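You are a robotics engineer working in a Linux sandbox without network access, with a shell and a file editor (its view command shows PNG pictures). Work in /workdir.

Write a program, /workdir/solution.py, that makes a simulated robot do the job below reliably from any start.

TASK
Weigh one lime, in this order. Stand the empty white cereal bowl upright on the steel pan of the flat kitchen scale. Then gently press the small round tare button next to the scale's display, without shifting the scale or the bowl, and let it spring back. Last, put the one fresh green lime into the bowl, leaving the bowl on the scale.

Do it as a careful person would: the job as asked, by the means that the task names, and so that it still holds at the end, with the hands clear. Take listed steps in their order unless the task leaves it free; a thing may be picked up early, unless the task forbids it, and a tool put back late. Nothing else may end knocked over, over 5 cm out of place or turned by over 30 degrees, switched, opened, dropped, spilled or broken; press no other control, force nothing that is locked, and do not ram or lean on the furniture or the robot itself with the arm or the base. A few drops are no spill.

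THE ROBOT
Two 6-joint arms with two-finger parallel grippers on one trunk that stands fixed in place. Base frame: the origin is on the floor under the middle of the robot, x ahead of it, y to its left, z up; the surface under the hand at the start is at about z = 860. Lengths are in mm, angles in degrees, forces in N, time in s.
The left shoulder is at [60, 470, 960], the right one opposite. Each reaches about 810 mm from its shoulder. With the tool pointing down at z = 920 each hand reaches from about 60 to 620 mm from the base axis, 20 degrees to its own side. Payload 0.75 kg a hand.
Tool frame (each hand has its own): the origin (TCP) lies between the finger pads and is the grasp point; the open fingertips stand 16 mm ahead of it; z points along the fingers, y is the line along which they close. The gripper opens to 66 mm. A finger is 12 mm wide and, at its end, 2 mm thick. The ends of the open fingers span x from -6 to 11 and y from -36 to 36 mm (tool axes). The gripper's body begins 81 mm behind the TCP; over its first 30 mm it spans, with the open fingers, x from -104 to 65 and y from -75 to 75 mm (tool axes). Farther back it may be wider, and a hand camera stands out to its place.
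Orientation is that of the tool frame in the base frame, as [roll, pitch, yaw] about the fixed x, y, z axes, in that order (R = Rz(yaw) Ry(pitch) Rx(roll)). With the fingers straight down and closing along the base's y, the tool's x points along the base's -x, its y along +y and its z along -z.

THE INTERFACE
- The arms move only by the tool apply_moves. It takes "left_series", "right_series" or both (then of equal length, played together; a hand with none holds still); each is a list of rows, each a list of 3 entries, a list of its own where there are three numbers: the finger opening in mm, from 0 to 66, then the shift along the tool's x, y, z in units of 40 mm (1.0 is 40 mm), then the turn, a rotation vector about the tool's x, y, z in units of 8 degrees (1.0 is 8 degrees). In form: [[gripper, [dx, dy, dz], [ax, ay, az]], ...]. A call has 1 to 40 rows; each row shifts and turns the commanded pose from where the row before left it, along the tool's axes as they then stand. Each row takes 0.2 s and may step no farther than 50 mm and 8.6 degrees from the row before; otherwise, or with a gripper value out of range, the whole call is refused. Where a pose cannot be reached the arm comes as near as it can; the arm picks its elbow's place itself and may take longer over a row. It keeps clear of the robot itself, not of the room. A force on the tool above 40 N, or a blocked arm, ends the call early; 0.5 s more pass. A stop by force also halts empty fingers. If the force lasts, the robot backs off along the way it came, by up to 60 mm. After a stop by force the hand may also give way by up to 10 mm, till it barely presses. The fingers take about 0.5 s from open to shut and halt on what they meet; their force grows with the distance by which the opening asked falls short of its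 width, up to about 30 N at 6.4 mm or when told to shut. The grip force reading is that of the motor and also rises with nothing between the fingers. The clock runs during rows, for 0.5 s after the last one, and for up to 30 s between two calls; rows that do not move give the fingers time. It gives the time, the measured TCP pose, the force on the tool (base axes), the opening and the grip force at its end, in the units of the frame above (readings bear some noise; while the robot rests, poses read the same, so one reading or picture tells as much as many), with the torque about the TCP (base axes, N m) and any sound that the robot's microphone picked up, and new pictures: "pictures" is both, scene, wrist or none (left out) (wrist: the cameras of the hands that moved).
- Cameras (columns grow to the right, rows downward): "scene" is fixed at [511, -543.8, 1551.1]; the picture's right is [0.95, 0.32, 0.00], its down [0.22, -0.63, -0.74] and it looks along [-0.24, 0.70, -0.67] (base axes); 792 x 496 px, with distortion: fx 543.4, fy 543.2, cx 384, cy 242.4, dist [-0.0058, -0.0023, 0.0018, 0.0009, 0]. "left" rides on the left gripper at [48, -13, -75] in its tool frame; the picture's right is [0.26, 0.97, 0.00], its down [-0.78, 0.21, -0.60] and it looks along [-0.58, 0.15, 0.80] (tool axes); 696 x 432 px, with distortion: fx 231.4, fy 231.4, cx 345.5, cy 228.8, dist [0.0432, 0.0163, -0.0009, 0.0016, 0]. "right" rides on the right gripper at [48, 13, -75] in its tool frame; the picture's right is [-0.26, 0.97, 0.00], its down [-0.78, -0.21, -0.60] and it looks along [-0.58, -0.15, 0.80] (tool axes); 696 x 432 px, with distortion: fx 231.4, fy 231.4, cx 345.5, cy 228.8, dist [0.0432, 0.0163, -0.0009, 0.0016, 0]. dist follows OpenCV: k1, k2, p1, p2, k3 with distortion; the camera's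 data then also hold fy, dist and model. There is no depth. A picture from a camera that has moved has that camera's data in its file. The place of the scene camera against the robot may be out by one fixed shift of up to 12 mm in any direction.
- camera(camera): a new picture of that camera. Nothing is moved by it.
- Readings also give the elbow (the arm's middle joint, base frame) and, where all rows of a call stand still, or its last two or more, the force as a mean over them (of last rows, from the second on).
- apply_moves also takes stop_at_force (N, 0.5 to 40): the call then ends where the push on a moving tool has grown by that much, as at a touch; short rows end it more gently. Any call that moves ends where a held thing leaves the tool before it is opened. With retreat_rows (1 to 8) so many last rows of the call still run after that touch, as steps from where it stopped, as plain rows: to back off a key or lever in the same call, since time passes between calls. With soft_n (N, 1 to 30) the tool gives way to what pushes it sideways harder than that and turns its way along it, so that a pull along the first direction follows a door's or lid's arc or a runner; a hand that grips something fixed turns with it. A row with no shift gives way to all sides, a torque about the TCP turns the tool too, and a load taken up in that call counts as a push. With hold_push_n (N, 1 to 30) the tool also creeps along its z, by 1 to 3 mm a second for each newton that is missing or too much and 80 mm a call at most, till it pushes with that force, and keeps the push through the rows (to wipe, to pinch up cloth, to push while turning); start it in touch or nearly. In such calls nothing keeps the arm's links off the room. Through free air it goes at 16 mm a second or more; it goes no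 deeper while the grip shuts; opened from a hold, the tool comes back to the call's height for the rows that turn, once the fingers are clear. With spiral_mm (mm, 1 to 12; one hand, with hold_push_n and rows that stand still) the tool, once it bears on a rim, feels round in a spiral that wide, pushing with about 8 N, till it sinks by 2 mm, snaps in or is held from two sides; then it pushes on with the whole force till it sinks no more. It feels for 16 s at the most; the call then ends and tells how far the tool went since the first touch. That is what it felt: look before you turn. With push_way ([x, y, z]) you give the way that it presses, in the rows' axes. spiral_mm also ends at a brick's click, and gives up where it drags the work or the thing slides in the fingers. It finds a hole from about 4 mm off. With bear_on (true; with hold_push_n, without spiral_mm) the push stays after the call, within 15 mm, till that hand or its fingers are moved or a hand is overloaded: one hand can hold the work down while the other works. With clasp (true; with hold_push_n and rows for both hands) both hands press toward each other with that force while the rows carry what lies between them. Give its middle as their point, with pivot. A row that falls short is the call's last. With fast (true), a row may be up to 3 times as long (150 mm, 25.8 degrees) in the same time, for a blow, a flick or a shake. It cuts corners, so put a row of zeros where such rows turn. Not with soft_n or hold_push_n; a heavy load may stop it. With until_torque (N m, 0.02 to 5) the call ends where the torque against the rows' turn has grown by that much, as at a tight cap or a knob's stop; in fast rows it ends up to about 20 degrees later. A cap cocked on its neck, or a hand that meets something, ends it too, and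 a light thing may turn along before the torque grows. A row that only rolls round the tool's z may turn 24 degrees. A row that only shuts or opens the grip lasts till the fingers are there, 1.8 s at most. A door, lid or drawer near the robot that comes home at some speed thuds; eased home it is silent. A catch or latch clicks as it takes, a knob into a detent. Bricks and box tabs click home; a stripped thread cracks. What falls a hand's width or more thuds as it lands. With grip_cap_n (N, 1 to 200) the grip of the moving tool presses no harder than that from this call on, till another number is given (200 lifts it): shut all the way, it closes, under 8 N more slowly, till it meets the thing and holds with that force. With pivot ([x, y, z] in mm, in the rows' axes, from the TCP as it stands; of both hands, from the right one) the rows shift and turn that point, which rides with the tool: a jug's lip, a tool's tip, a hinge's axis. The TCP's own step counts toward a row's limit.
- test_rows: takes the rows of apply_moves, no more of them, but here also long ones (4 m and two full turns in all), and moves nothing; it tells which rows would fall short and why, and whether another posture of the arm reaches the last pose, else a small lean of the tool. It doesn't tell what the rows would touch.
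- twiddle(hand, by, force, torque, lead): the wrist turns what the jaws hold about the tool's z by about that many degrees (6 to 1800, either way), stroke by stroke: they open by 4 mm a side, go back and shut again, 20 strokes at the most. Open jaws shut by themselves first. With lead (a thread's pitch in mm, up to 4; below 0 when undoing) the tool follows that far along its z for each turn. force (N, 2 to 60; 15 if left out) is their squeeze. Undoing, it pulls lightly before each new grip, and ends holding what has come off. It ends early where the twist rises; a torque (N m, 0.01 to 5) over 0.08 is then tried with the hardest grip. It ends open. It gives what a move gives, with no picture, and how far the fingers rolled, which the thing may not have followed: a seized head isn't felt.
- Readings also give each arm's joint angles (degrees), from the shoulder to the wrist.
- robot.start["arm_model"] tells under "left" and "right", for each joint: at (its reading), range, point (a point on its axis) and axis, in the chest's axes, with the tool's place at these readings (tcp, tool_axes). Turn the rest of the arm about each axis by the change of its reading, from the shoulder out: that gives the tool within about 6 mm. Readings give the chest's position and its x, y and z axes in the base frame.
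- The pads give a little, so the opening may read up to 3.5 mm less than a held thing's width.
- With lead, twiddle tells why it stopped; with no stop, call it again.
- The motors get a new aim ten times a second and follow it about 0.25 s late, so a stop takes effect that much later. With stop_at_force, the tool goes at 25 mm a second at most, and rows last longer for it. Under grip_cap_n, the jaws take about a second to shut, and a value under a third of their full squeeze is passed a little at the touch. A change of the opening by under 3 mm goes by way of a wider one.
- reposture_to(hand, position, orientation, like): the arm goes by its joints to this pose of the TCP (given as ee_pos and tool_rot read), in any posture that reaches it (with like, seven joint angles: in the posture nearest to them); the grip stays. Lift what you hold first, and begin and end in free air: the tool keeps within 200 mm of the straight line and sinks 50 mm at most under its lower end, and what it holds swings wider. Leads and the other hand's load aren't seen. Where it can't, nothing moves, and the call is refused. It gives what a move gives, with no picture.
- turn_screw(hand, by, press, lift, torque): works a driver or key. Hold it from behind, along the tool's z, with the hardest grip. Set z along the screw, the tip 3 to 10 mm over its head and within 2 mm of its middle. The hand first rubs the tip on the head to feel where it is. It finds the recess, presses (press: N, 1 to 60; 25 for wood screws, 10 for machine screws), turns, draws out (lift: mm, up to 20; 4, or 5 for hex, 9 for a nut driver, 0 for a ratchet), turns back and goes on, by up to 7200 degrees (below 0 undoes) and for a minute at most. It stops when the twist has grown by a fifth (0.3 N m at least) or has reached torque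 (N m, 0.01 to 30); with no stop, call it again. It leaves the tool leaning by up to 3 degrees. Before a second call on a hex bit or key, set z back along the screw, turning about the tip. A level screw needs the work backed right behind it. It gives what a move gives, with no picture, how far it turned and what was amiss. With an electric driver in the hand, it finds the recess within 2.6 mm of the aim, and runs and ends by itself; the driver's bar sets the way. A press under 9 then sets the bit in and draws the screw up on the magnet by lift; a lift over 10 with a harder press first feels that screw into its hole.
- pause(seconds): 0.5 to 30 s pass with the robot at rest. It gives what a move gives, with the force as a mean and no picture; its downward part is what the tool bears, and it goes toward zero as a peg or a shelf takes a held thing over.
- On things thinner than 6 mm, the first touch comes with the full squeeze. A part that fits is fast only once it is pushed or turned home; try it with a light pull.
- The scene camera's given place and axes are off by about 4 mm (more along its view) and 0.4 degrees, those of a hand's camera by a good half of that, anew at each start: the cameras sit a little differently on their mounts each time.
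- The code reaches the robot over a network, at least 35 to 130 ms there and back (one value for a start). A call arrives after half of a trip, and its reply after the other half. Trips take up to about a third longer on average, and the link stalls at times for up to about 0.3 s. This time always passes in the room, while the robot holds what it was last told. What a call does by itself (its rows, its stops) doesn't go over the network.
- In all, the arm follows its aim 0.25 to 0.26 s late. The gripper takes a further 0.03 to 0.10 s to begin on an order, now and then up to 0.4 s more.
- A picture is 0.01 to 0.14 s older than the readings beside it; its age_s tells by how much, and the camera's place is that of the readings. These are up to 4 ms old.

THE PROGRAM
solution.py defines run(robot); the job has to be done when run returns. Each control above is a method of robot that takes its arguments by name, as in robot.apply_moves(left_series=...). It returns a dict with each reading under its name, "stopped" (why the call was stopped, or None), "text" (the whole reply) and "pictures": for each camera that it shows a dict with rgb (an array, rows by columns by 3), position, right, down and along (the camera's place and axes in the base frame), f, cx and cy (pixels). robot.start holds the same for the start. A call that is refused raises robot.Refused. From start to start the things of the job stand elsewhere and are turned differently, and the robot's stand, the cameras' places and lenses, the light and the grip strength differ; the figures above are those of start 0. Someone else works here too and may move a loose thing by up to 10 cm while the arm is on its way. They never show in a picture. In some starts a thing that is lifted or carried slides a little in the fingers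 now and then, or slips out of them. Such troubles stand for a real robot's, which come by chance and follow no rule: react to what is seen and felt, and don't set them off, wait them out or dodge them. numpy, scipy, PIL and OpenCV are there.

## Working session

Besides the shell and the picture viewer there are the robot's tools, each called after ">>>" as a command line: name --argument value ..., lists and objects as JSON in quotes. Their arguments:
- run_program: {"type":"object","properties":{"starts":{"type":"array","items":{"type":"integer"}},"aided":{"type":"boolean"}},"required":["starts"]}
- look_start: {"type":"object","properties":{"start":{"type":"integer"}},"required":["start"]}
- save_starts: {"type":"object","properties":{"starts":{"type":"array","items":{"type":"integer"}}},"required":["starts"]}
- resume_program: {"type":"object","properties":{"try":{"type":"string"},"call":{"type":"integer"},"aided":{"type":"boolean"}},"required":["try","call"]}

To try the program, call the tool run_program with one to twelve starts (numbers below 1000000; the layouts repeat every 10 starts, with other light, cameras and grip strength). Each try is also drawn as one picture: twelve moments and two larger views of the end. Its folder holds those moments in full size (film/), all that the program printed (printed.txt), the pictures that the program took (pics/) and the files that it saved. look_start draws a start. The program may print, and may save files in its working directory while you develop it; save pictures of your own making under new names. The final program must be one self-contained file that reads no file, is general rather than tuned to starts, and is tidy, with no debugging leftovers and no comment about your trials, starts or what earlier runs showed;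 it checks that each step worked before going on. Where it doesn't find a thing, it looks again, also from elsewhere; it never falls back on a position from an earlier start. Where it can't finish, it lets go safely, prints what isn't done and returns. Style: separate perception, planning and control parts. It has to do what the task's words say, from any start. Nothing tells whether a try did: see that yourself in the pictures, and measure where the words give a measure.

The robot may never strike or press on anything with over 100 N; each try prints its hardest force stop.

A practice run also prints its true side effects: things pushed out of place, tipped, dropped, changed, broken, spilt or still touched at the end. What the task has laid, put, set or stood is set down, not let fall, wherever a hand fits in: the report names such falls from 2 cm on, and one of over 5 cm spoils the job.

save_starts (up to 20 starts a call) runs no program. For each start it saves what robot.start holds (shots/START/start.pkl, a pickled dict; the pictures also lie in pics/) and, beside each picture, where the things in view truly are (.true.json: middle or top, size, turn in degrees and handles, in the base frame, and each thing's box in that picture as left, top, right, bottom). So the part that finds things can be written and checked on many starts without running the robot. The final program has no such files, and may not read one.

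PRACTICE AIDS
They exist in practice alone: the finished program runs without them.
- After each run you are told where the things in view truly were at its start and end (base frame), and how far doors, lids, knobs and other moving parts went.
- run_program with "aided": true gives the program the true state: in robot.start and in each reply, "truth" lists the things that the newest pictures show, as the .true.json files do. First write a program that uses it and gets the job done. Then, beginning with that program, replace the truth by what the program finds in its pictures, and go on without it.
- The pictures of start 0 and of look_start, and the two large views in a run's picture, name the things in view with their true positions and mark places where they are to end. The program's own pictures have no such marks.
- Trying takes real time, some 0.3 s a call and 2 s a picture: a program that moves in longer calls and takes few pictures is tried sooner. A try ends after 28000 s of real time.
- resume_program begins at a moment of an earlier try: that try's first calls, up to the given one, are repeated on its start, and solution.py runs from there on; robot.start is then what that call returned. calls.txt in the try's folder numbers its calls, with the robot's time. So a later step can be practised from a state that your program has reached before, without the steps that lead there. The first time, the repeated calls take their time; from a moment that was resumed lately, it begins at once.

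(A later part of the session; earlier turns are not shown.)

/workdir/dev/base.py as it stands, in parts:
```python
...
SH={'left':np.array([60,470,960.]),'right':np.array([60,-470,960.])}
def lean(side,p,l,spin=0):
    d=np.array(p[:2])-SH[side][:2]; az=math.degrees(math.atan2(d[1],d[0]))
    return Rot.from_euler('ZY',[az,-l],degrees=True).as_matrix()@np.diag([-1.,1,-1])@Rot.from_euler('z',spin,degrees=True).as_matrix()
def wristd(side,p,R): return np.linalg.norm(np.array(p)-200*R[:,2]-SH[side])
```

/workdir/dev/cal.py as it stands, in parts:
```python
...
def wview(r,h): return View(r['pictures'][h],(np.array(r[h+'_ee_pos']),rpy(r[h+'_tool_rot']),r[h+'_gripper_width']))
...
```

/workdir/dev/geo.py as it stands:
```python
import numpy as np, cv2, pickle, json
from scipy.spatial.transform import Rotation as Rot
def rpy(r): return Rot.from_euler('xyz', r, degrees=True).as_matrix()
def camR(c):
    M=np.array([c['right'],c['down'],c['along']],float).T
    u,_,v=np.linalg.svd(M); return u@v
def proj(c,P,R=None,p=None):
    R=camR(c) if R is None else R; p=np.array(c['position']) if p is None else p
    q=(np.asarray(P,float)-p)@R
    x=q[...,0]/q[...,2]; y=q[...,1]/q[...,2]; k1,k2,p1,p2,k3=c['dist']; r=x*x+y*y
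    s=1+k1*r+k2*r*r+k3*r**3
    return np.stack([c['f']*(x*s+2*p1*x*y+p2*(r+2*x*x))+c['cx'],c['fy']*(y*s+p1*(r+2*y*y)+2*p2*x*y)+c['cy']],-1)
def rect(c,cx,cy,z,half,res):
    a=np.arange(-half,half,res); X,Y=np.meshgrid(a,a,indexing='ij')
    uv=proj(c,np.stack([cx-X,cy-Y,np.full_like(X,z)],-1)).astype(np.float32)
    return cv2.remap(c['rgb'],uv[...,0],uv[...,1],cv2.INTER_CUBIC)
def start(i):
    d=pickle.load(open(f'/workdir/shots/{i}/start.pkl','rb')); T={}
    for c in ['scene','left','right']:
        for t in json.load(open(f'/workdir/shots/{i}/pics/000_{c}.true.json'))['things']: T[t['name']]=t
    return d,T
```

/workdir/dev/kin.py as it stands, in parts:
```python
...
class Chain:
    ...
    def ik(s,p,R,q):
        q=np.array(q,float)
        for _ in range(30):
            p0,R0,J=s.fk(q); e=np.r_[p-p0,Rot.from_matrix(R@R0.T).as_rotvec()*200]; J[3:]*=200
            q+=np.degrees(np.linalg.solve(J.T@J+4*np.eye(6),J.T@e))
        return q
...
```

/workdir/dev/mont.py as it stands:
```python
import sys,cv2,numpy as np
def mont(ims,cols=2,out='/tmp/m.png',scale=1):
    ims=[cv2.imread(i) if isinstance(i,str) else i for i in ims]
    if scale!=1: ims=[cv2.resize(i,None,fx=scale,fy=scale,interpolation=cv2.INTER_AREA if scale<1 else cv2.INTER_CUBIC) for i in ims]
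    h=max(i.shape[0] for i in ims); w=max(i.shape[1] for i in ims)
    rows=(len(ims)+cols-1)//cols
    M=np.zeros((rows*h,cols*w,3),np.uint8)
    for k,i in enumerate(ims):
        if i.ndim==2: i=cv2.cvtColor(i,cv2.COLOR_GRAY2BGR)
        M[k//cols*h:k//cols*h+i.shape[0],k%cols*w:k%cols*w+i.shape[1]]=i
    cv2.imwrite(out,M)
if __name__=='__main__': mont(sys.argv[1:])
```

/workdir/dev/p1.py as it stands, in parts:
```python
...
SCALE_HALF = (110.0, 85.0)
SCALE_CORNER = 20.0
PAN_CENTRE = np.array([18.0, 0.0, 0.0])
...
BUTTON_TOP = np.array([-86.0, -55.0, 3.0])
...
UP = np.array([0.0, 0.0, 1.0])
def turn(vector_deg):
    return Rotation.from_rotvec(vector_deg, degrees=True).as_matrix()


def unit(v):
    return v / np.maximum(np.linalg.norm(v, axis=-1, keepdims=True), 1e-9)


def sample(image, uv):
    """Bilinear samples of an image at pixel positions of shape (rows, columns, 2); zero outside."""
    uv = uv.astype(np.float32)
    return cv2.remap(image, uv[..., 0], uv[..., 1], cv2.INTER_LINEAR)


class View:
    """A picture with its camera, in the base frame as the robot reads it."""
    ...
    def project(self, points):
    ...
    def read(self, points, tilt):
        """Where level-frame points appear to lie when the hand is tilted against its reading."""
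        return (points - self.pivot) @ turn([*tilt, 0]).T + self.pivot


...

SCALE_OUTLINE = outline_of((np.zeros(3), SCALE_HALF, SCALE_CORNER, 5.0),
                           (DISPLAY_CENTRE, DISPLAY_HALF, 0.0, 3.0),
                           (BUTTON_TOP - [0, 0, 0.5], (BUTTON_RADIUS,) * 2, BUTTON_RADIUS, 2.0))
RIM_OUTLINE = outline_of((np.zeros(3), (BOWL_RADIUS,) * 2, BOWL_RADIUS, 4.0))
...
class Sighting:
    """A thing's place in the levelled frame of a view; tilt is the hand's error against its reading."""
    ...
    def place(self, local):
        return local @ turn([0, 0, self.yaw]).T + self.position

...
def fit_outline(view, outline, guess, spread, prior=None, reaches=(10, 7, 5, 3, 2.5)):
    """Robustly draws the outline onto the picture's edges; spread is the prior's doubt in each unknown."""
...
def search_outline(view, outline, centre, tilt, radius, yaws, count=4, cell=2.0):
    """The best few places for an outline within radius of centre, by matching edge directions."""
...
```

View /tmp/m.png

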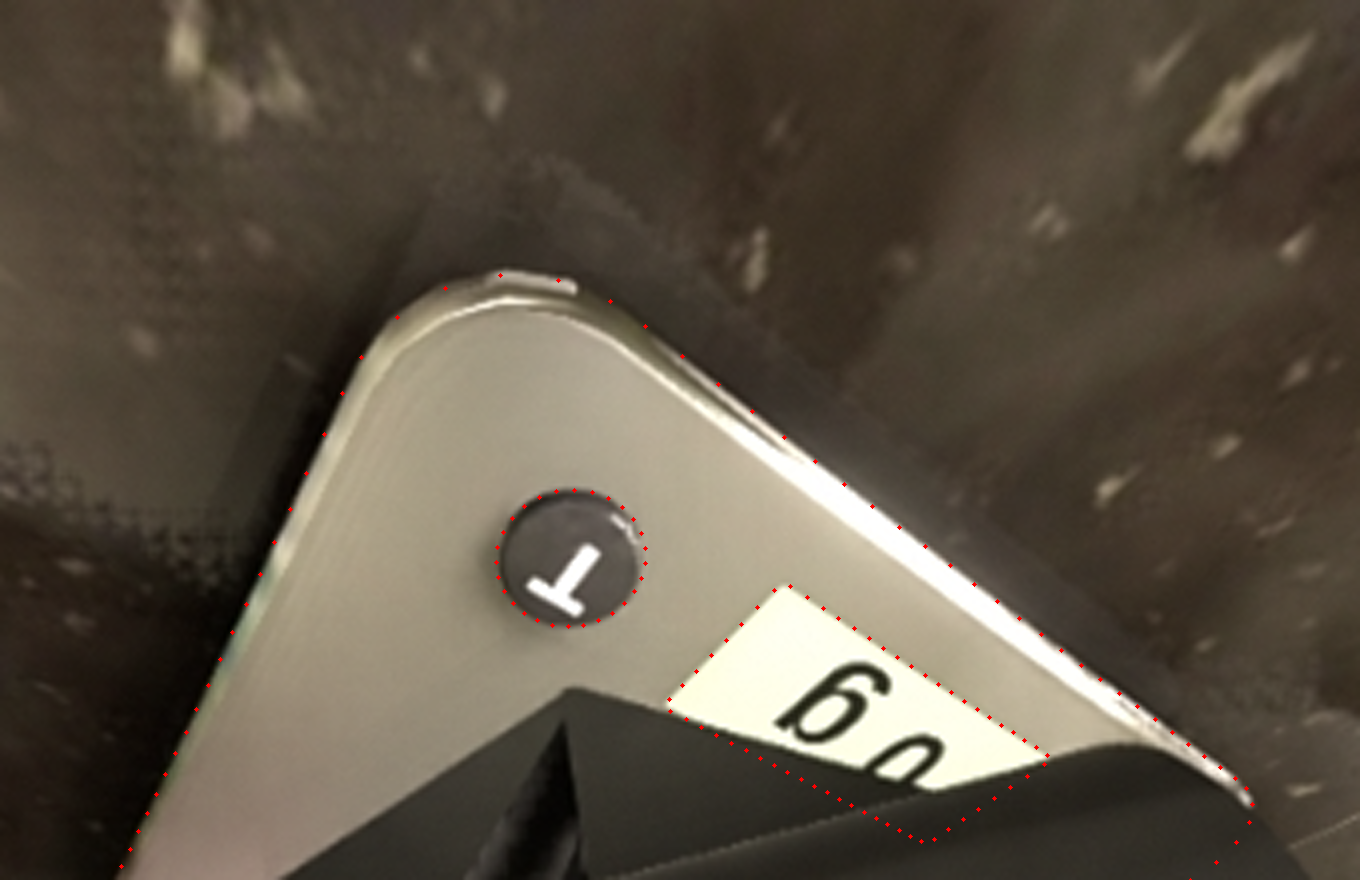

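```bash
cd /workdir/dev; sed -i 's/^SCALE_CORNER = 20.0/SCALE_CORNER = 21.0/; s/outline_of((np.zeros(3), SCALE_HALF/outline_of((-1.5 * UP, SCALE_HALF/; s/BUTTON_TOP - \[0, 0, 0.5\]/BUTTON_TOP - 1.5 * UP/' p1.py
cat > p2.py <<'EOF'
from p1 import *
from scipy.optimize import least_squares
LIME_RADII = np.array([28.5, 24.0, 23.5])

def lime_blobs(view):
    """Outlines of the yellow-green patches, largest first."""
    hsv = cv2.cvtColor(cv2.GaussianBlur(view.rgb.astype(np.float32) / 255, (0, 0), 0.8), cv2.COLOR_RGB2HSV)
    hue, saturation, value = np.moveaxis(hsv, -1, 0)
    chroma = saturation * value * ((hue > 52) & (hue < 100) & (saturation > 0.3))
    count, labels, stats, _ = cv2.connectedComponentsWithStats(
        cv2.morphologyEx((chroma > 0.16).astype(np.uint8), cv2.MORPH_OPEN, np.ones((3, 3))))
    blobs = []
    for label in 1 + np.argsort(-stats[1:, cv2.CC_STAT_AREA])[:5]:
        patch = labels == label
        strong = np.percentile(chroma[patch], 85)
        if patch.sum() >= 60 and strong > 0.25:
            contours, _ = cv2.findContours((patch & (chroma > 0.38 * strong)).astype(np.uint8), cv2.RETR_EXTERNAL, cv2.CHAIN_APPROX_NONE)
            blobs.append(max(contours, key=cv2.contourArea)[:, 0].astype(float))
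    return blobs

def fit_lime(view, blob, tilt, height, doubt):
    level = turn([*tilt, 0])
    origin = (view.origin - view.pivot) @ level + view.pivot
    blob = blob + 0.5 * unit(blob - blob.mean(0))
    free = cv2.erode(view.free, np.ones((5, 5)), borderValue=0)
    clear = sample(free, blob[None])[0] > 0.99
    rays = view.rays(blob) @ level
    middle = unit(rays.mean(0))
    if clear.sum() < 15 or middle[2] > -0.15: return None
    rays = rays[clear][::max(1, clear.sum() // 80)]
    def gaps(v):
        squeeze = turn([0, 0, v[3]]) / LIME_RADII
        return (np.linalg.norm(np.cross((v[:3] - origin) @ squeeze, unit(rays @ squeeze)), axis=1) - 1) * LIME_RADII[1]
    def misses(v):
        g = gaps(v)
        return np.r_[np.sign(g) * np.sqrt(np.log1p(g ** 2)) * math.sqrt(10 / len(rays)), (v[2] - height) / doubt]
    start = origin + middle * (height - origin[2]) / middle[2]
    best = min((least_squares(misses, np.r_[start, yaw], x_scale=[1, 1, 1, 5], max_nfev=30) for yaw in (0, 60, 120)), key=lambda r: r.cost)
    pixel = np.linalg.norm(best.x[:3] - origin) / view.focal[0]
    return Sighting(best.x[:3], best.x[3], np.array(tilt, float), np.mean(np.abs(gaps(best.x)) < 1.5 + pixel), clear.mean())
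EOF
cat > t1.py <<'EOF'
from cal import *; from p2 import *; import sys
for n in range(20):
    d,T=start(n); v=View(d['pictures']['scene']); t=time.time()
    c=np.array(T['kitchen scale']['centre'])+[0,0,9]
    C=search_outline(v,SCALE_OUTLINE,np.array([450,0,878.]),(0,0),380,range(-180,180,4),4,3.0)
    F=[fit_outline(v,SCALE_OUTLINE,s,[50,50,6,10,.1,.1],reaches=(6,4,3,2.5)) for s in C]
    s=max(F,key=lambda s:s.support); t1=time.time()-t
    b=np.array(T['cereal bowl']['centre'])+[0,0,34]
    B=search_outline(v,RIM_OUTLINE,np.array([450,0,927.]),(0,0),450,[0],4,2.5)
    G=[fit_outline(v,RIM_OUTLINE,s,[50,50,6,1,.1,.1],reaches=(5,3,2.5)) for s in B]
    print(n,f'{t1:.1f}s scale',s.position-c,round(s.yaw,1),' '.join(f'{a.support:.2f}/{x.support:.2f}' for a,x in zip(C,F)),'| bowl',G[0].position-b,' '.join(f'{a.support:.2f}/{x.support:.2f}' for a,x in zip(B,G)))
    l=T['lime']
    o=''
    for h in ['scene','left','right']:
        w=v if h=='scene' else wview(d,h)
        for bl in lime_blobs(w):
            f=fit_lime(w,bl,(0,0),883.5,6)
            if f: o+=f' | {h[0]} {f.position-l["centre"]} {(f.yaw-l["yaw"]+90)%180-90:.0f} {f.support:.2f} {f.seen:.2f}'
    print('     lime',o)
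EOF
python3 t1.py
```

```text
0 1.9s scale [-3.3  6.6  6.2] 0.1 0.69/0.93 0.41/0.38 0.39/0.92 0.38/0.98 | bowl [-2.5 18.1 -0.1] 0.67/0.87 0.39/0.25 0.38/0.85 0.37/0.86
     lime  | s [-5.1  6.8  5. ] -20 0.97 1.00 | l [7.9 3.4 0.6] -16 1.00 0.21 | r [  7.1 -18.3   0.5] -18 1.00 0.50
1 1.8s scale [-9.6 -1.   7.2] 0.4 0.61/0.99 0.38/0.50 0.33/0.99 0.29/0.99 | bowl [-13.1  11.5  -1.4] 0.72/0.92 0.48/0.93 0.41/0.33 0.41/0.93
     lime  | s [-11.4  -0.2   2.4] 5 0.84 1.00 | r [-10.8  24.6  -1.9] 11 1.00 1.00
2 2.0s scale [ 1.7 -3.5  7.4] 0.2 0.62/1.00 0.40/0.53 0.33/1.00 0.31/1.00 | bowl [-1.2 -3.6  4. ] 0.81/1.00 0.49/0.98 0.46/0.86 0.44/0.44
     lime  | s [ -4.4 -10.7   0.9] -4 0.90 1.00 | l [  4.7 -18.5   0.8] 56 0.77 0.41
3 2.0s scale [ 9.2 -8.7  0.4] -0.2 0.61/0.96 0.38/0.54 0.33/0.53 0.30/0.96 | bowl [ 10.7 -10.    0.5] 0.68/0.91 0.43/0.92 0.36/0.34 0.34/0.91
     lime  | s [ 6.2 -7.7  0.4] 4 0.83 1.00 | l [16.2  2.7  0.4] 9 0.55 0.88 | r [-18.5  13.1   4.5] -12 1.00 1.00
4 2.2s scale [-6.1  2.8  8.6] 0.3 0.59/0.98 0.43/0.53 0.33/0.45 0.33/0.98 | bowl [-8.1  2.3  6.6] 0.77/1.00 0.47/0.29 0.44/0.89 0.42/0.47
     lime  | s [-13.2  -4.6  -0.4] 10 0.90 1.00
5 1.9s scale [2.9 6.7 6.4] 0.0 0.65/0.97 0.44/0.53 0.35/0.41 0.35/0.26 | bowl [-0.9  4.   1.2] 0.63/0.87 0.37/1.00 0.35/0.45 0.33/0.55
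     lime  | s [-2.1  3.7  2.1] -5 0.99 1.00 | l [-19.4 -20.9   0.7] 16 1.00 0.55 | r [ 7.   5.3 -0.7] 4 1.00 0.63
6 1.9s scale [  4.  -11.    1.8] 0.6 0.64/0.99 0.38/0.55 0.35/0.48 0.34/0.99 | bowl [  1.8 -10.5   0.1] 0.78/0.98 0.45/0.98 0.40/0.99 0.39/0.38
     lime  | s [  3.4 -12.1   3.1] -10 1.00 1.00 | l [-26.5  18.6  -4.6] 18 1.00 0.84 | r [-23.1  -5.9   0.7] 9 1.00 0.49
7 2.0s scale [-5.1 -0.5  4.1] 0.6 0.72/1.00 0.43/0.50 0.38/1.00 0.38/1.00 | bowl [-8.4  8.1 -0.5] 0.70/0.89 0.42/0.86 0.37/0.90 0.36/0.90
     lime  | s [-6.7 -0.3 -2.1] 5 0.78 1.00 | r [7.7 4.5 7.9] -8 1.00 0.91
8 1.8s scale [1.6 3.3 3.2] 0.3 0.67/0.97 0.46/0.54 0.38/0.64 0.38/0.42 | bowl [0.3 3.3 3.2] 0.70/0.97 0.42/0.91 0.40/0.24 0.39/0.89
     lime  | s [0.6 0.4 2.3] -1 0.83 1.00 | l [ -2.8 -24.6   1.4] 16 0.68 0.70 | r [-27.5 -10.8   7.2] -12 1.00 1.00
9 1.9s scale [-2.3 -1.6  3. ] 0.3 0.67/0.99 0.44/0.56 0.38/0.99 0.37/0.42 | bowl [-4.  -1.7  2.6] 0.69/1.00 0.45/1.00 0.34/0.95 0.33/0.81
     lime  | s [-5.  -3.5  0.2] 12 0.75 1.00 | l [-5.3  5.3  0.7] 11 0.72 1.00 | r [-7.9 -2.5 -0.5] 5 0.76 1.00
10 2.3s scale [-5.  -6.5  8.6] 0.2 0.58/0.96 0.37/0.35 0.33/0.83 0.30/0.35 | bowl [-5.9  8.2  0.4] 0.67/0.91 0.41/0.92 0.40/0.33 0.36/0.92
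     lime  | s [-6.7 -5.2  5.9] -22 0.93 1.00 | l [10.3  2.8  0.8] -1 0.91 0.23 | r [  3.4 -21.1   4.9] 3 1.00 1.00
11 2.6s scale [-1.   6.4  3.1] -0.2 0.68/0.99 0.44/0.99 0.41/0.55 0.37/0.49 | bowl [-2.4  5.2  2.1] 0.67/0.98 0.43/1.00 0.34/0.56 0.34/0.86
     lime  | s [-6.9  7.4 -0.2] 2 1.00 1.00 | r [-13.6  26.9   3. ] -0 1.00 1.00
12 2.4s scale [ 2.5 10.4  2.6] -0.4 0.66/0.99 0.39/0.54 0.36/0.99 0.34/0.99 | bowl [ 3.2 15.7  0.4] 0.80/0.98 0.48/0.98 0.43/0.98 0.41/0.98
     lime  | s [0.1 9.5 2.2] -16 1.00 1.00
13 1.9s scale [ 0.6 10.8  7.7] 0.3 0.60/0.81 0.42/0.34 0.33/0.50 0.32/0.38 | bowl [-4.7 22.4  0.4] 0.64/0.89 0.40/0.84 0.38/0.28 0.38/0.86
     lime  | s [-6.1 12.2  1.8] 1 0.81 1.00 | l [12.6  0.3  0.8] 11 0.63 0.80 | r [-14.1   8.3   3.5] -6 1.00 1.00
14 1.9s scale [-5.1  1.1  6.2] 0.4 0.69/0.97 0.40/0.49 0.40/0.53 0.38/0.97 | bowl [-9.4 15.   0.3] 0.67/0.87 0.45/0.86 0.45/0.70 0.38/0.66
     lime  | s [-7.1  1.8  4.2] -2 0.97 1.00
15 2.5s scale [-7.  -1.4  7.6] -0.3 0.64/0.99 0.41/0.54 0.35/0.52 0.35/0.44 | bowl [-8.1 -2.4  4.3] 0.70/0.88 0.40/0.78 0.39/0.95 0.37/0.81
     lime  | s [-16.7  -5.4   1.8] 6 1.00 1.00 | r [4.7 2.4 1.6] 8 1.00 0.59
16 2.2s scale [-1.1 12.5  5. ] -0.3 0.57/0.78 0.37/0.38 0.33/0.65 0.30/0.36 | bowl [ 0.4 25.2  1. ] 0.67/0.86 0.45/0.41 0.42/0.85 0.40/0.87
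     lime  | s [-3.  11.   4.5] -19 0.97 1.00 | l [-25.6  10.6   0.4] 8 1.00 0.71 | r [-21.5  -5.9  -4.6] 6 1.00 0.92
17 2.4s scale [ 1.6 15.7  7. ] -0.3 0.70/0.97 0.41/0.50 0.39/0.97 0.35/0.99 | bowl [ 0.7 26.7  1.7] 0.63/0.94 0.40/0.78 0.36/0.92 0.35/0.25
     lime  | s [-2.1 19.  -0.5] 12 0.73 1.00 | r [7.6 3.2 4.9] 12 0.73 0.99
18 2.5s scale [-2.8  0.2  9.4] -0.1 0.65/1.00 0.42/0.36 0.37/1.00 0.32/0.68 | bowl [-3.4 -4.5  0.6] 0.81/0.59 0.47/0.80 0.42/0.89 0.42/0.59
     lime  | s [-10.7  -6.    0.4] 2 0.96 1.00 | r [-24.3 -12.2   4.3] -9 1.00 1.00
19 2.3s scale [-1.2 -1.   0.2] 0.1 0.74/1.00 0.43/0.53 0.39/1.00 0.38/1.00 | bowl [-1.3 -2.9  1.8] 0.75/0.99 0.43/0.99 0.40/0.97 0.36/0.99
     lime  | s [-6.   0.9 -2.6] -15 0.88 1.00 | l [-9.6  4.2  0.7] -39 1.00 0.51 | r [-6.5  1.3  2.2] 4 1.00 1.00
```

```bash
cd /workdir/dev; cat > prof.py <<'EOF'
from cal import *
L=pickle.load(open('../runs/003_start1/log.pkl','rb'))
r=L[2]['reply']; v=wview(r,'left'); p,R,w=v.tool
ims=[]
for s in (1,-1):
    X,Z=np.meshgrid(np.arange(-40,60,0.25),np.arange(-95,30,0.25))
    uv=v.project(np.stack([X,0*X+s*33,Z],-1)@R.T+p).astype(np.float32)
    im=cv2.remap(v.rgb,uv[...,0],uv[...,1],cv2.INTER_LINEAR)[...,::-1]; im=(255*(im/255)**0.6).astype(np.uint8).copy()
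    for x in range(-40,60,10): cv2.line(im,((x+40)*4,0),((x+40)*4,499),(0,255,255) if x==0 else (0,120,0),1)
    for z in range(-90,30,10): cv2.line(im,(0,(z+95)*4),(399,(z+95)*4),(0,255,255) if z==0 else (0,120,0),1)
    ims.append(im)
L=pickle.load(open('../runs/003_start3/log.pkl','rb'))
for k in (18,15):
  r=L[k]['reply']; v=wview(r,'right')
  s=fit_outline(v,SCALE_OUTLINE,search_outline(v,SCALE_OUTLINE,np.array([530,30,880.]),(2.5,2),30,[0],1)[0],[50,50,15,10,6,6])
  b=s.place(np.array([-40,200,50.])); u=b-v.origin; t=unit(np.cross(u,UP))
  X,Z=np.meshgrid(np.arange(-100,100,0.5),np.arange(60,-140,-0.5))
  uv=v.project(v.read(b+X[...,None]*t+Z[...,None]*UP,s.tilt)).astype(np.float32)
  im=cv2.remap(v.rgb,uv[...,0],uv[...,1],cv2.INTER_CUBIC)[...,::-1].copy()
  prof=[(0,75),(-10,73),(-20,70),(-30,65.5),(-40,59.5),(-50,51),(-60,39),(-68,33)]
  for z,rr in prof:
    a=np.linspace(0,2*np.pi,50); P=b+np.c_[rr*np.cos(a),rr*np.sin(a),0*a+z]
    o=v.origin; o=(o-v.pivot)@turn([*s.tilt,0])+v.pivot; n=np.cross(t,UP); q=o+(P-o)*(((b-o)@n)/((P-o)@n))[:,None]
    for x,zz in zip((q-b)@t,(q-b)[:,2]): cv2.circle(im,(int((x+100)*2),int((60-zz)*2)),1,(0,0,255),-1)
  ims.append(im)
mont(ims,4)
EOF
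python3 prof.py; python3 -c "
import cv2
from mont import mont
a=cv2.imread('../runs/002_start0/pics/037_scene.png')[200:450,200:500]; b=cv2.imread('../shots/7/pics/000_scene.png')[0:250,250:550]; c=cv2.imread('../shots/8/pics/000_scene.png')[0:250,230:530]
m=cv2.imread('/tmp/m.png'); mont([a,b,c],3,'/tmp/n.png',1.77); n=cv2.imread('/tmp/n.png'); n=(255*(n/255)**0.6).astype('uint8'); mont([m,n],1)"
```

```text
(no output)
```

View /tmp/m.png

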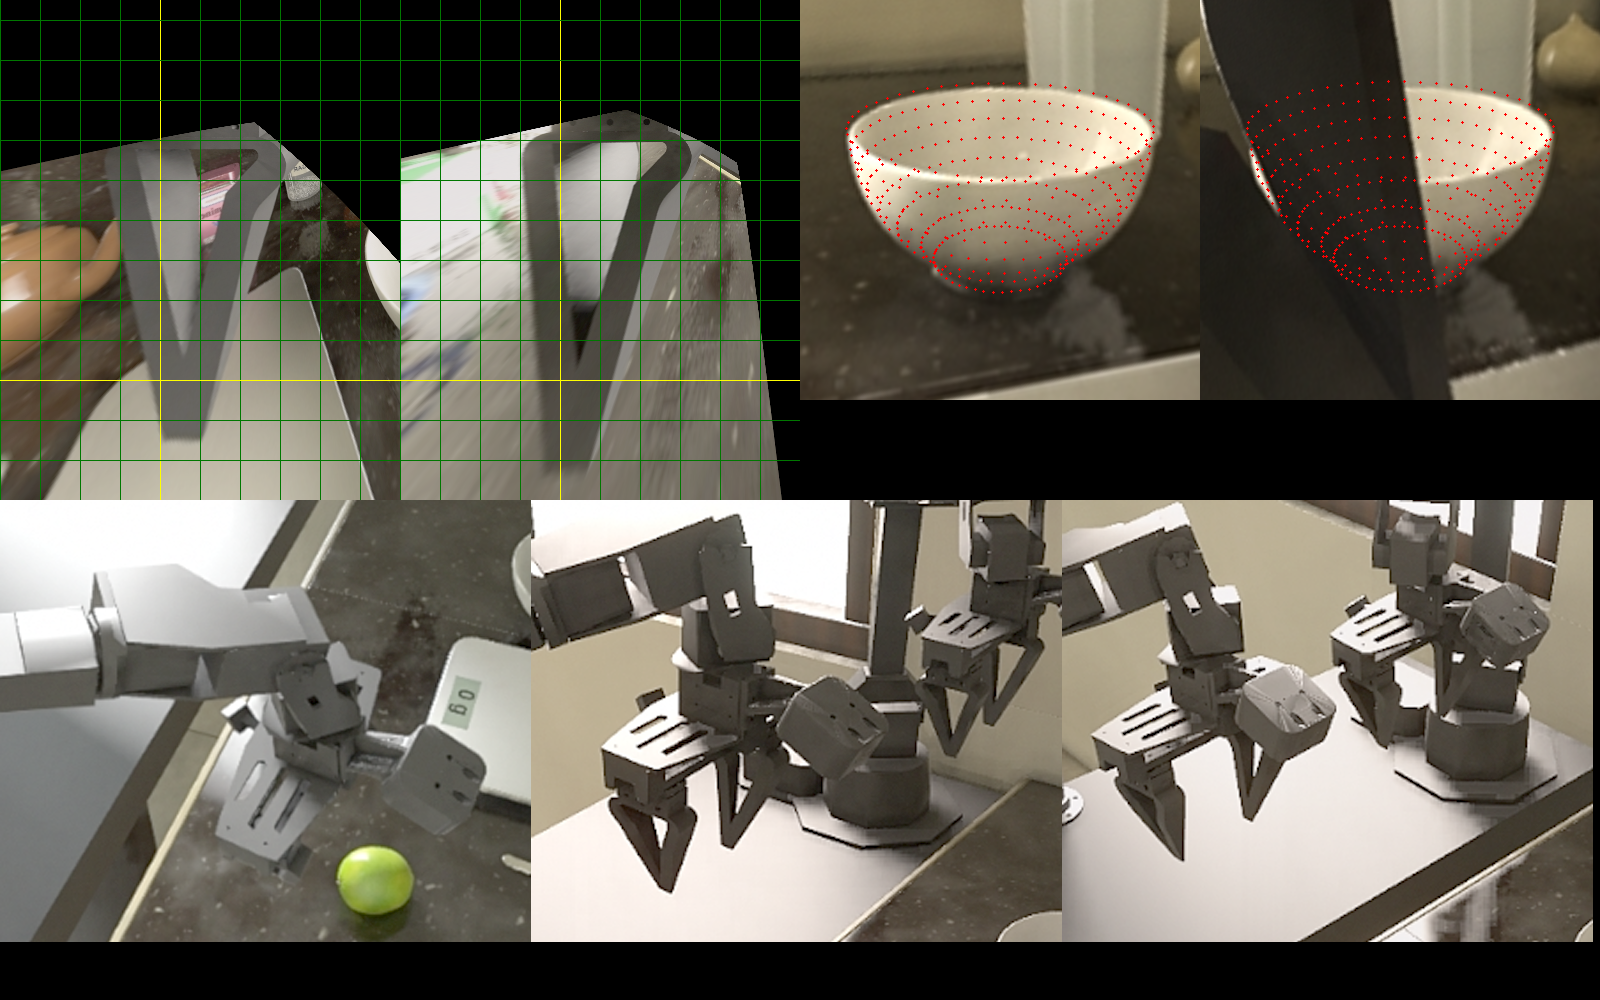

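```bash
cd /workdir/dev; cat > clr.py <<'EOF'
from p1 import *
from base import lean,wristd,SH
prof=np.array([(73,-2),(71,-10),(68,-20),(63.5,-30),(57.5,-40),(49,-50),(37,-59),(25,-61),(0,-61)],float)
t=np.linspace(0,len(prof)-1,120); W=np.c_[np.interp(t,range(len(prof)),prof[:,0]),np.interp(t,range(len(prof)),prof[:,1])]
def hand(op):
    P=[]
    for z,x0,x1,y1 in [(16,-4,10,2),(-55,-13,32,26),(-81,-20,32,42)]:
        P.append([(x,s*(op/2+y),z) for x in (x0,x1) for y in (0,y1) for s in (-1,1)])
    P=np.array(P,float); P=np.concatenate([P[i]+(P[i+1]-P[i])*k for i in (0,1) for k in np.linspace(0,1,15)])
    B=[(x,y,-81) for x in np.linspace(-104,65,15) for y in np.linspace(-75,75,13)]+[(x,y,-66) for x in (42,60) for y in (-22,0,22)]
    return np.vstack([P,B])
def clear(P,b):
    q=np.c_[np.linalg.norm(P[:,:2]-b[:2],axis=1),P[:,2]-b[2]]
    return np.linalg.norm(q[:,None]-W,axis=-1).min()-2.5
H=hand(56)
for D in (699,688,664,628):
    b=np.array([60+D*0.7,-470+D*0.714,946.]); u=np.array([.7,.714,0])
    for spin in (0,45,90,135,165):
        best=[]
        for l in range(10,50,2):
            for off in (0,5,10,15,20):
                R=lean('right',b,l,spin); p=b-off*u+[0,0,-59+23.5+5]-R@[3,0,6]
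                if wristd('right',p,R)<=592: best.append((round(clear(H@R.T+p,b),1),l,off))
        print(D,spin,sorted(best)[-2:])
EOF
python3 clr.py
```

```text
699 0 [(np.float64(-1.1), 40, 0), (np.float64(-0.9), 40, 15)]
699 45 [(np.float64(-1.5), 44, 10), (np.float64(-1.4), 38, 10)]
699 90 [(np.float64(-1.7), 40, 5), (np.float64(-1.5), 38, 0)]
699 135 [(np.float64(-1.5), 36, 5), (np.float64(-1.3), 40, 0)]
699 165 [(np.float64(-1.0), 38, 5), (np.float64(-1.0), 46, 0)]
688 0 [(np.float64(-0.9), 40, 15), (np.float64(-0.8), 34, 0)]
688 45 [(np.float64(-1.4), 36, 0), (np.float64(-1.4), 38, 10)]
688 90 [(np.float64(-1.6), 34, 5), (np.float64(-1.5), 38, 0)]
688 135 [(np.float64(-1.3), 40, 0), (np.float64(-0.9), 34, 0)]
688 165 [(np.float64(-0.2), 34, 0), (np.float64(1.9), 32, 0)]
664 0 [(np.float64(3.1), 26, 5), (np.float64(3.5), 28, 0)]
664 45 [(np.float64(-1.3), 28, 5), (np.float64(-1.3), 32, 0)]
664 90 [(np.float64(-1.5), 38, 0), (np.float64(-1.2), 32, 0)]
664 135 [(np.float64(-1.2), 28, 10), (np.float64(-0.9), 34, 0)]
664 165 [(np.float64(6.1), 24, 5), (np.float64(7.1), 26, 0)]
628 0 [(np.float64(10.3), 16, 5), (np.float64(11.3), 18, 0)]
628 45 [(np.float64(1.2), 16, 5), (np.float64(2.3), 18, 0)]
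628 90 [(np.float64(3.4), 18, 0), (np.float64(5.8), 16, 0)]
628 135 [(np.float64(7.7), 14, 5), (np.float64(9.6), 16, 0)]
628 165 [(np.float64(13.1), 18, 0), (np.float64(13.4), 16, 0)]
```

```bash
cd /workdir/dev; python3 - <<'EOF'
exec(open('clr.py').read().split('H=hand')[0])
from kin import Chain; from geo import start
C=Chain(start(0)[0],'right')
H=hand(55)
for D in (699,688,664,628):
    b=np.array([60+D*0.7,-470+D*0.714,946.]); u=np.array([.7,.714,0])
    for spin in (0,170,180):
      for reach in (590,598):
        best=[]
        for l in range(10,50,2):
            for off in (-5,0,5,10,15,20):
                R=lean('right',b,l,spin); p=b-off*u+[0,0,-57+23.5+7]-R@[3,0,7]
                if wristd('right',p,R)<=reach: best.append((round(float(clear(H@R.T+p,b)),1),l,off))
        print(D,spin,reach,sorted(best)[-2:])
b=np.array([540,22,925.])
for sw in (0,10,20,-10,-20):
    R=turn([0,0,sw])@lean('right',b,30,180)
    print(sw,C.ik(b,R,[45,40,45,0,60,170]).round(),round(wristd('right',b,R)))
EOF
```

```text
699 0 590 [(-0.9, 36, 5), (-0.8, 40, -5)]
699 0 598 [(0.1, 36, 0), (1.0, 38, -5)]
699 170 590 [(3.9, 36, 0), (4.4, 38, -5)]
699 170 598 [(5.5, 34, 0), (6.4, 36, -5)]
699 180 590 [(9.0, 36, 0), (9.7, 38, -5)]
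699 180 598 [(10.6, 34, 0), (11.2, 36, -5)]
688 0 590 [(2.0, 34, 0), (2.7, 36, -5)]
688 0 598 [(3.9, 32, 0), (4.2, 34, -5)]
688 170 590 [(6.4, 36, -5), (8.3, 34, -5)]
688 170 598 [(9.0, 30, 0), (9.9, 32, -5)]
688 180 590 [(11.2, 36, -5), (12.7, 34, -5)]
688 180 598 [(13.3, 30, 0), (14.2, 32, -5)]
664 0 590 [(7.2, 28, 0), (7.6, 30, -5)]
664 0 598 [(8.6, 26, 0), (9.3, 28, -5)]
664 170 590 [(12.1, 26, 0), (13.1, 28, -5)]
664 170 598 [(13.5, 24, 0), (14.7, 26, -5)]
664 180 590 [(15.8, 26, 0), (16.8, 28, -5)]
664 180 598 [(17.1, 24, 0), (18.0, 26, -5)]
628 0 590 [(14.6, 18, 0), (15.4, 20, -5)]
628 0 598 [(15.7, 16, 0), (16.8, 18, -5)]
628 170 590 [(18.6, 20, -5), (18.9, 18, -5)]
628 170 598 [(18.9, 18, -5), (19.2, 16, -5)]
628 180 590 [(19.4, 16, 0), (19.4, 18, -5)]
628 180 598 [(19.4, 18, -5), (19.5, 16, -5)]
0 [ 46.  60.  22.   0.  68. 180.] 603
10 [ 44.  63.  17.   6.  71. 168.] 605
20 [ 42.  53.  37.  12.  63. 154.] 610
-10 [ 47.  63.  17.  -6.  71. 192.] 605
-20 [ 49.  78. -13. -11.  87. 201.] 610
```

```bash
cd /workdir/dev; df -h /workdir | tail -1
cat > harness.py <<'EOF'


# ---- development harness ----
import pickle as _pickle, traceback as _tb, time as _time
_LOG=[]; _NOTES=open('notes.txt','w')
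np.set_printoptions(suppress=True,precision=1,linewidth=220)
def note(*a): print(*a,file=_NOTES,flush=True)
def _pack(r):
    r=dict(r); r['pictures']={k:{**p,'rgb':cv2.imencode('.png',np.ascontiguousarray(p['rgb']))[1]} for k,p in r.get('pictures',{}).items()}; return r
class _Recorder:
    def __init__(s,robot): s._r=robot; s.start=robot.start; s.Refused=robot.Refused; _LOG.append(('start',{},_pack(robot.start)))
    def __getattr__(s,name):
        def call(**kw):
            r=getattr(s._r,name)(**kw); _LOG.append((name,kw,_pack(r))); o=''
            for h in ('left','right'):
                if h+'_series' in kw or kw.get('hand')==h:
                    o+=f" {h[0]} n{len(kw.get(h+'_series',[]))} {r[h+'_ee_pos']} F{r[h+'_ft_force']} w{r[h+'_gripper_width']}/{r[h+'_grasp_force']}"
            extra={k:v for k,v in kw.items() if 'series' not in k and k!='pictures'}
            known=('t:','left','right','chest')
            words=[l for l in r['text'].split('\n') if not l.startswith(known)]
            note(f"#{len(_LOG)-1} t{r.get('t')}{o} {extra or ''} {list(r['pictures']) or ''} {r['stopped'] or ''} {words or ''}")
            return r
        return call
def _watch(name):
    f=globals()[name]
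    def g(*a,**k):
        t=_time.process_time(); r=f(*a,**k)
        if isinstance(r,Sighting): note(f'    {name}: {r.position} yaw {r.yaw:.1f} tilt {r.tilt} sup {r.support:.2f} seen {r.seen:.2f} ({_time.process_time()-t:.1f}s)')
        else: note(f'    {name}: {r}')
        return r
    globals()[name]=g
for _n in _WATCH:
    if _n in globals(): _watch(_n)
_run=run
def run(robot):
    try: _run(_Recorder(robot))
    except BaseException: note(_tb.format_exc()); raise
    finally: _pickle.dump(_LOG,open('log.pkl','wb'))
EOF
cat > v0.py <<'EOF'

SHOULDER = {"left": np.array([60.0, 470.0, 960.0]), "right": np.array([60.0, -470.0, 960.0])}
WRIST_LENGTH = 200.0
def bearing(side, p): d = p - SHOULDER[side]; return math.degrees(math.atan2(d[1], d[0]))
def tool_axes(heading, lean, spin): return Rotation.from_euler("ZY", [heading, -lean], degrees=True).as_matrix() @ np.diag([-1.0, 1.0, -1.0]) @ turn([0, 0, spin])
def stretch(side, p, R): return np.linalg.norm(p - WRIST_LENGTH * R[:, 2] - SHOULDER[side])
def flat(h): return np.array([math.cos(math.radians(h)), math.sin(math.radians(h)), 0])
class Arm:
    def __init__(s, robot, side):
        s.robot, s.side = robot, side; s.take(robot.start); s.ap, s.aR, s.g = s.p.copy(), s.R.copy(), 66.0; s.tilt = np.zeros(2)
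    def take(s, r):
        s.reply = r; s.p = np.array(r[s.side + "_ee_pos"], float); s.R = Rotation.from_euler("xyz", r[s.side + "_tool_rot"], degrees=True).as_matrix(); s.w = r[s.side + "_gripper_width"]
    def move(s, p=None, R=None, g=None, step=30, hold=0, **kw):
        p = s.ap if p is None else np.array(p, float); R = s.aR if R is None else R; g = s.g if g is None else g
        rv = Rotation.from_matrix(s.aR.T @ R).as_rotvec(degrees=True)
        n = max(1, math.ceil(np.linalg.norm(p - s.ap) / step), math.ceil(np.linalg.norm(rv) / 8))
        rows = [[float(g), ((s.aR @ turn(rv * i / n)).T @ (p - s.ap) / n / 40).tolist(), (rv / n / 8).tolist()] for i in range(n)] + [[float(g), [0, 0, 0], [0, 0, 0]]] * hold
        s.take(s.robot.apply_moves(**{s.side + "_series": rows}, **kw)); s.ap, s.aR, s.g = p, R, g
        note('      lag', s.p - p, 'stretch %.0f' % stretch(s.side, p, R))
        return s.reply
    def settle(s, p, R=None, tol=3, tries=3, **kw):
        s.move(p, R, **kw)
        for _ in range(tries):
            if np.linalg.norm(p - s.p) < tol: break
            s.move(s.ap + p - s.p)
    def look(s):
        r = s.robot.camera(camera=s.side)
        return View(r["pictures"][s.side], (s.p, s.R, s.w))
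    def read(s, R): return turn([*s.tilt, 0]) @ R
def find(view, O, c, tilt, doubt, radius, yaws=(0,)):
    C = search_outline(view, O, c, tilt, radius, yaws, 3)
    return max([fit_outline(view, O, s, [50, 50, 8, 10, doubt, doubt], Sighting(c, s.yaw, np.array(tilt))) for s in C], key=lambda s: s.support * s.seen)
def lime(view, tilt):
    F = [f for f in (fit_lime(view, b, tilt, 883.5, 6) for b in lime_blobs(view)) if f]
    return max(F, key=lambda s: s.support * s.seen) if F else None
_WATCH = ['find', 'lime']
def run(robot):
    L, Rr = Arm(robot, 'left'), Arm(robot, 'right')
    v = View(robot.start['pictures']['scene'])
    scale = find(v, SCALE_OUTLINE, np.array([450, 0, 878.]), (0, 0), .1, 300, range(-180, 180, 4))
    bowl = find(v, RIM_OUTLINE, np.array([450, 0, 927.]), (0, 0), .1, 400)
    lm = lime(v, (0, 0))
    Rr.move([250, -200, 1130])
    LEAN = 20
    def grasp(c, h=None):
        h = bearing('left', c) if h is None else h
        return c - 69 * flat(h) - 11 * UP, tool_axes(h, LEAN, 90)
    doubt = 4
    for back in (130, 80, 55):
        p, R = grasp(bowl.position)
        L.move(p - back * R[:, 2] + (back - 55) * 0.5 * R[:, 0], L.read(R), g=60)
        bowl = find(L.look(), RIM_OUTLINE, np.r_[bowl.position[:2], 927], L.tilt, doubt, 120); L.tilt = bowl.tilt; doubt = 2
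    p, R = grasp(bowl.position)
    L.settle(p, L.read(R), step=15)
    b2 = find(L.look(), RIM_OUTLINE, bowl.position, L.tilt, 1, 20)
    L.move(g=0, hold=2, pictures='both')
    p0 = L.p.copy()
    L.settle(L.p + 40 * UP, step=12, tol=6)
    L.move(pictures='both')
    held = find(L.look(), RIM_OUTLINE, bowl.position + L.p - p0, L.tilt, 6, 20)
    pan = scale.place(PAN_CENTRE); pan[2] = bowl.position[2] + 18
    p, R = grasp(pan)
    L.move(p + 22 * UP, L.read(R), step=20, pictures='both')
    for k in range(7): L.move(p + (15 - 4 * k) * UP)
    L.move(pictures='both')
    L.move(g=40, hold=1, pictures='both')
    L.move(p - 90 * R[:, 2], pictures='both')
    L.move([250, 280, 1115], tool_axes(0, 0, 0), g=66)
    h = bearing('right', scale.place(BUTTON_TOP)); R = tool_axes(h, 22, 0); TIP = np.array([8, 0, 16.]); doubt = 4
    for back, up in ((40, 110), (0, 50), (0, 20)):
        b = scale.place(BUTTON_TOP)
        Rr.move(b + up * UP - back * flat(h) - R @ TIP, Rr.read(R), g=0 if up < 100 else 66)
        scale = find(Rr.look(), SCALE_OUTLINE, scale.position, Rr.tilt, doubt, 30, (scale.yaw - 3, scale.yaw, scale.yaw + 3)); Rr.tilt = scale.tilt; doubt = 1
    b = scale.place(BUTTON_TOP) - R @ TIP
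    Rr.settle(b + 8 * UP, tol=1.5); p0 = Rr.ap.copy()
    for k in range(1, 10): Rr.move(p0 - 2.5 * k * UP, hold=2, pictures='wrist' if k % 2 else 'none')
    Rr.move(b + 70 * UP, pictures='both')
    Rr.move(b + 130 * UP - 60 * flat(h), g=66)
    for up in (120, 55):
        h = bearing('right', lm.position); spin = (h - lm.yaw) % 180
        spin = spin if spin > 90 else spin - 180; spin = np.clip(spin, -168, 168)
        R = tool_axes(h, 5, spin); HOLD = np.array([3, 0, 6.])
        Rr.move(lm.position + up * UP - R @ HOLD, Rr.read(R))
        lm = lime(Rr.look(), Rr.tilt)
    Rr.settle(lm.position - R @ HOLD, step=15, tol=2)
    Rr.move(pictures='wrist')
    Rr.move(g=0, hold=2, pictures='both')
    Rr.move(Rr.p + 130 * UP, pictures='both')
    c = scale.place(PAN_CENTRE) + 68 * UP; sg = np.sign(spin)
    for back in (110, 60, 0):
        h = bearing('right', c)
        for l in range(10, 50):
            R = tool_axes(h + 8 * sg, l, 180); p = c - 27 * UP - R @ HOLD
            if stretch('right', p, Rr.read(R)) < 592: break
        if back == 110: Rr.move(R=tool_axes(bearing('right', Rr.p), 10, 165 * sg))
        Rr.move(p - back * R[:, 2], Rr.read(R), step=20, pictures='scene')
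        c = find(Rr.look(), RIM_OUTLINE, c, Rr.tilt, 2, 30).position
    Rr.move(g=56, hold=1, pictures='both')
    Rr.move(p - 120 * R[:, 2], pictures='both')
EOF
cat p1.py > ../solution.py; tail -n +2 p2.py >> ../solution.py; cat v0.py harness.py >> ../solution.py
cat > lg.py <<'EOF'
import pickle,cv2,glob,sys,numpy as np
from mont import mont
def folder(n): return sorted(glob.glob(f'/workdir/runs/*_start{n}'))[-1] if str(n).isdigit() else '/workdir/runs/'+n
def load(n):
    L=pickle.load(open(folder(n)+'/log.pkl','rb'))
    for _,_,r in L:
        for p in r['pictures'].values(): p['rgb']=cv2.imdecode(p['rgb'],1)
    return L
if __name__=='__main__':
    L=load(sys.argv[1]); ims=[]
    for a in sys.argv[4:]:
        k=int(a.rstrip('sw'))
        for c,p in L[k][2]['pictures'].items():
            if a[-1]=='s' and c!='scene' or a[-1]=='w' and c=='scene': continue
            im=p['rgb'][...,::-1].copy(); cv2.putText(im,f'{k} {c}',(5,25),0,0.9,(0,255,255),2); ims.append(im)
    mont(ims,int(sys.argv[2]),scale=float(sys.argv[3]))
EOF
```

```text
/dev/vda        252G  1.6G   80G   2% /
```

>>> run_program --starts '[3]' --aided true

```text
start 3: the program ran to its end; ended at 81 s after 64 calls; force stops 0; side effects: none; picture: runs/004_start3/film.png
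truly, at the start (base frame, mm): cereal bowl middle [490.0, 230.0, 894.0], turned -90.0 degrees; kitchen scale pan top [548.0, 30.0, 878.0], turned -90.0 degrees; kitchen scale tare button middle [444.0, -25.0, 879.0], slid to -0.0 (shut 0.0, open 2.0); lime middle [282.0, -59.0, 883.0], turned 122.0 degrees; kitchen scale middle [530.0, 30.0, 869.0], turned -90.0 degrees; teaspoon middle [580.0, -110.0, 867.0], turned -5.0 degrees; mug middle [600.0, -220.0, 907.0], turned -130.0 degrees; measuring jug middle [610.0, 400.0, 932.0], turned -120.0 degrees; mug middle [560.0, -340.0, 907.0], turned -160.0 degrees
truly, at the end (base frame, mm): cereal bowl middle [558.0, 16.0, 912.0], turned -96.0 degrees; kitchen scale pan top [548.0, 30.0, 878.0], turned -90.0 degrees; kitchen scale tare button middle [444.0, -25.0, 879.0], slid to -0.0 (shut 0.0, open 2.0); lime middle [562.0, 27.0, 909.0], turned 48.0 degrees; kitchen scale middle [530.0, 30.0, 869.0], turned -90.0 degrees; teaspoon middle [580.0, -110.0, 867.0], turned -5.0 degrees; mug middle [600.0, -220.0, 907.0], turned -130.0 degrees; mug middle [560.0, -340.0, 907.0], turned -160.0 degrees; teapot lid middle [821.0, -214.0, 989.0], turned -75.0 degrees; lid middle [870.0, 10.0, 967.0], turned -85.0 degrees; teapot middle [820.0, -210.0, 919.0], turned -75.0 degrees; tea tin middle [870.0, 10.0, 916.0], turned -85.0 degrees; sugar jar lid middle [860.0, 180.0, 974.0], turned -90.0 degrees; sugar jar middle [860.0, 180.0, 919.0], turned -90.0 degrees; measuring jug middle [610.0, 400.0, 932.0], turned -120.0 degrees
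truly, parts that move: kitchen scale tare button slides from 0 (shut) to 2 (open) mm: -0 at the start, -0 to 2 on the way, -0 at the end
```

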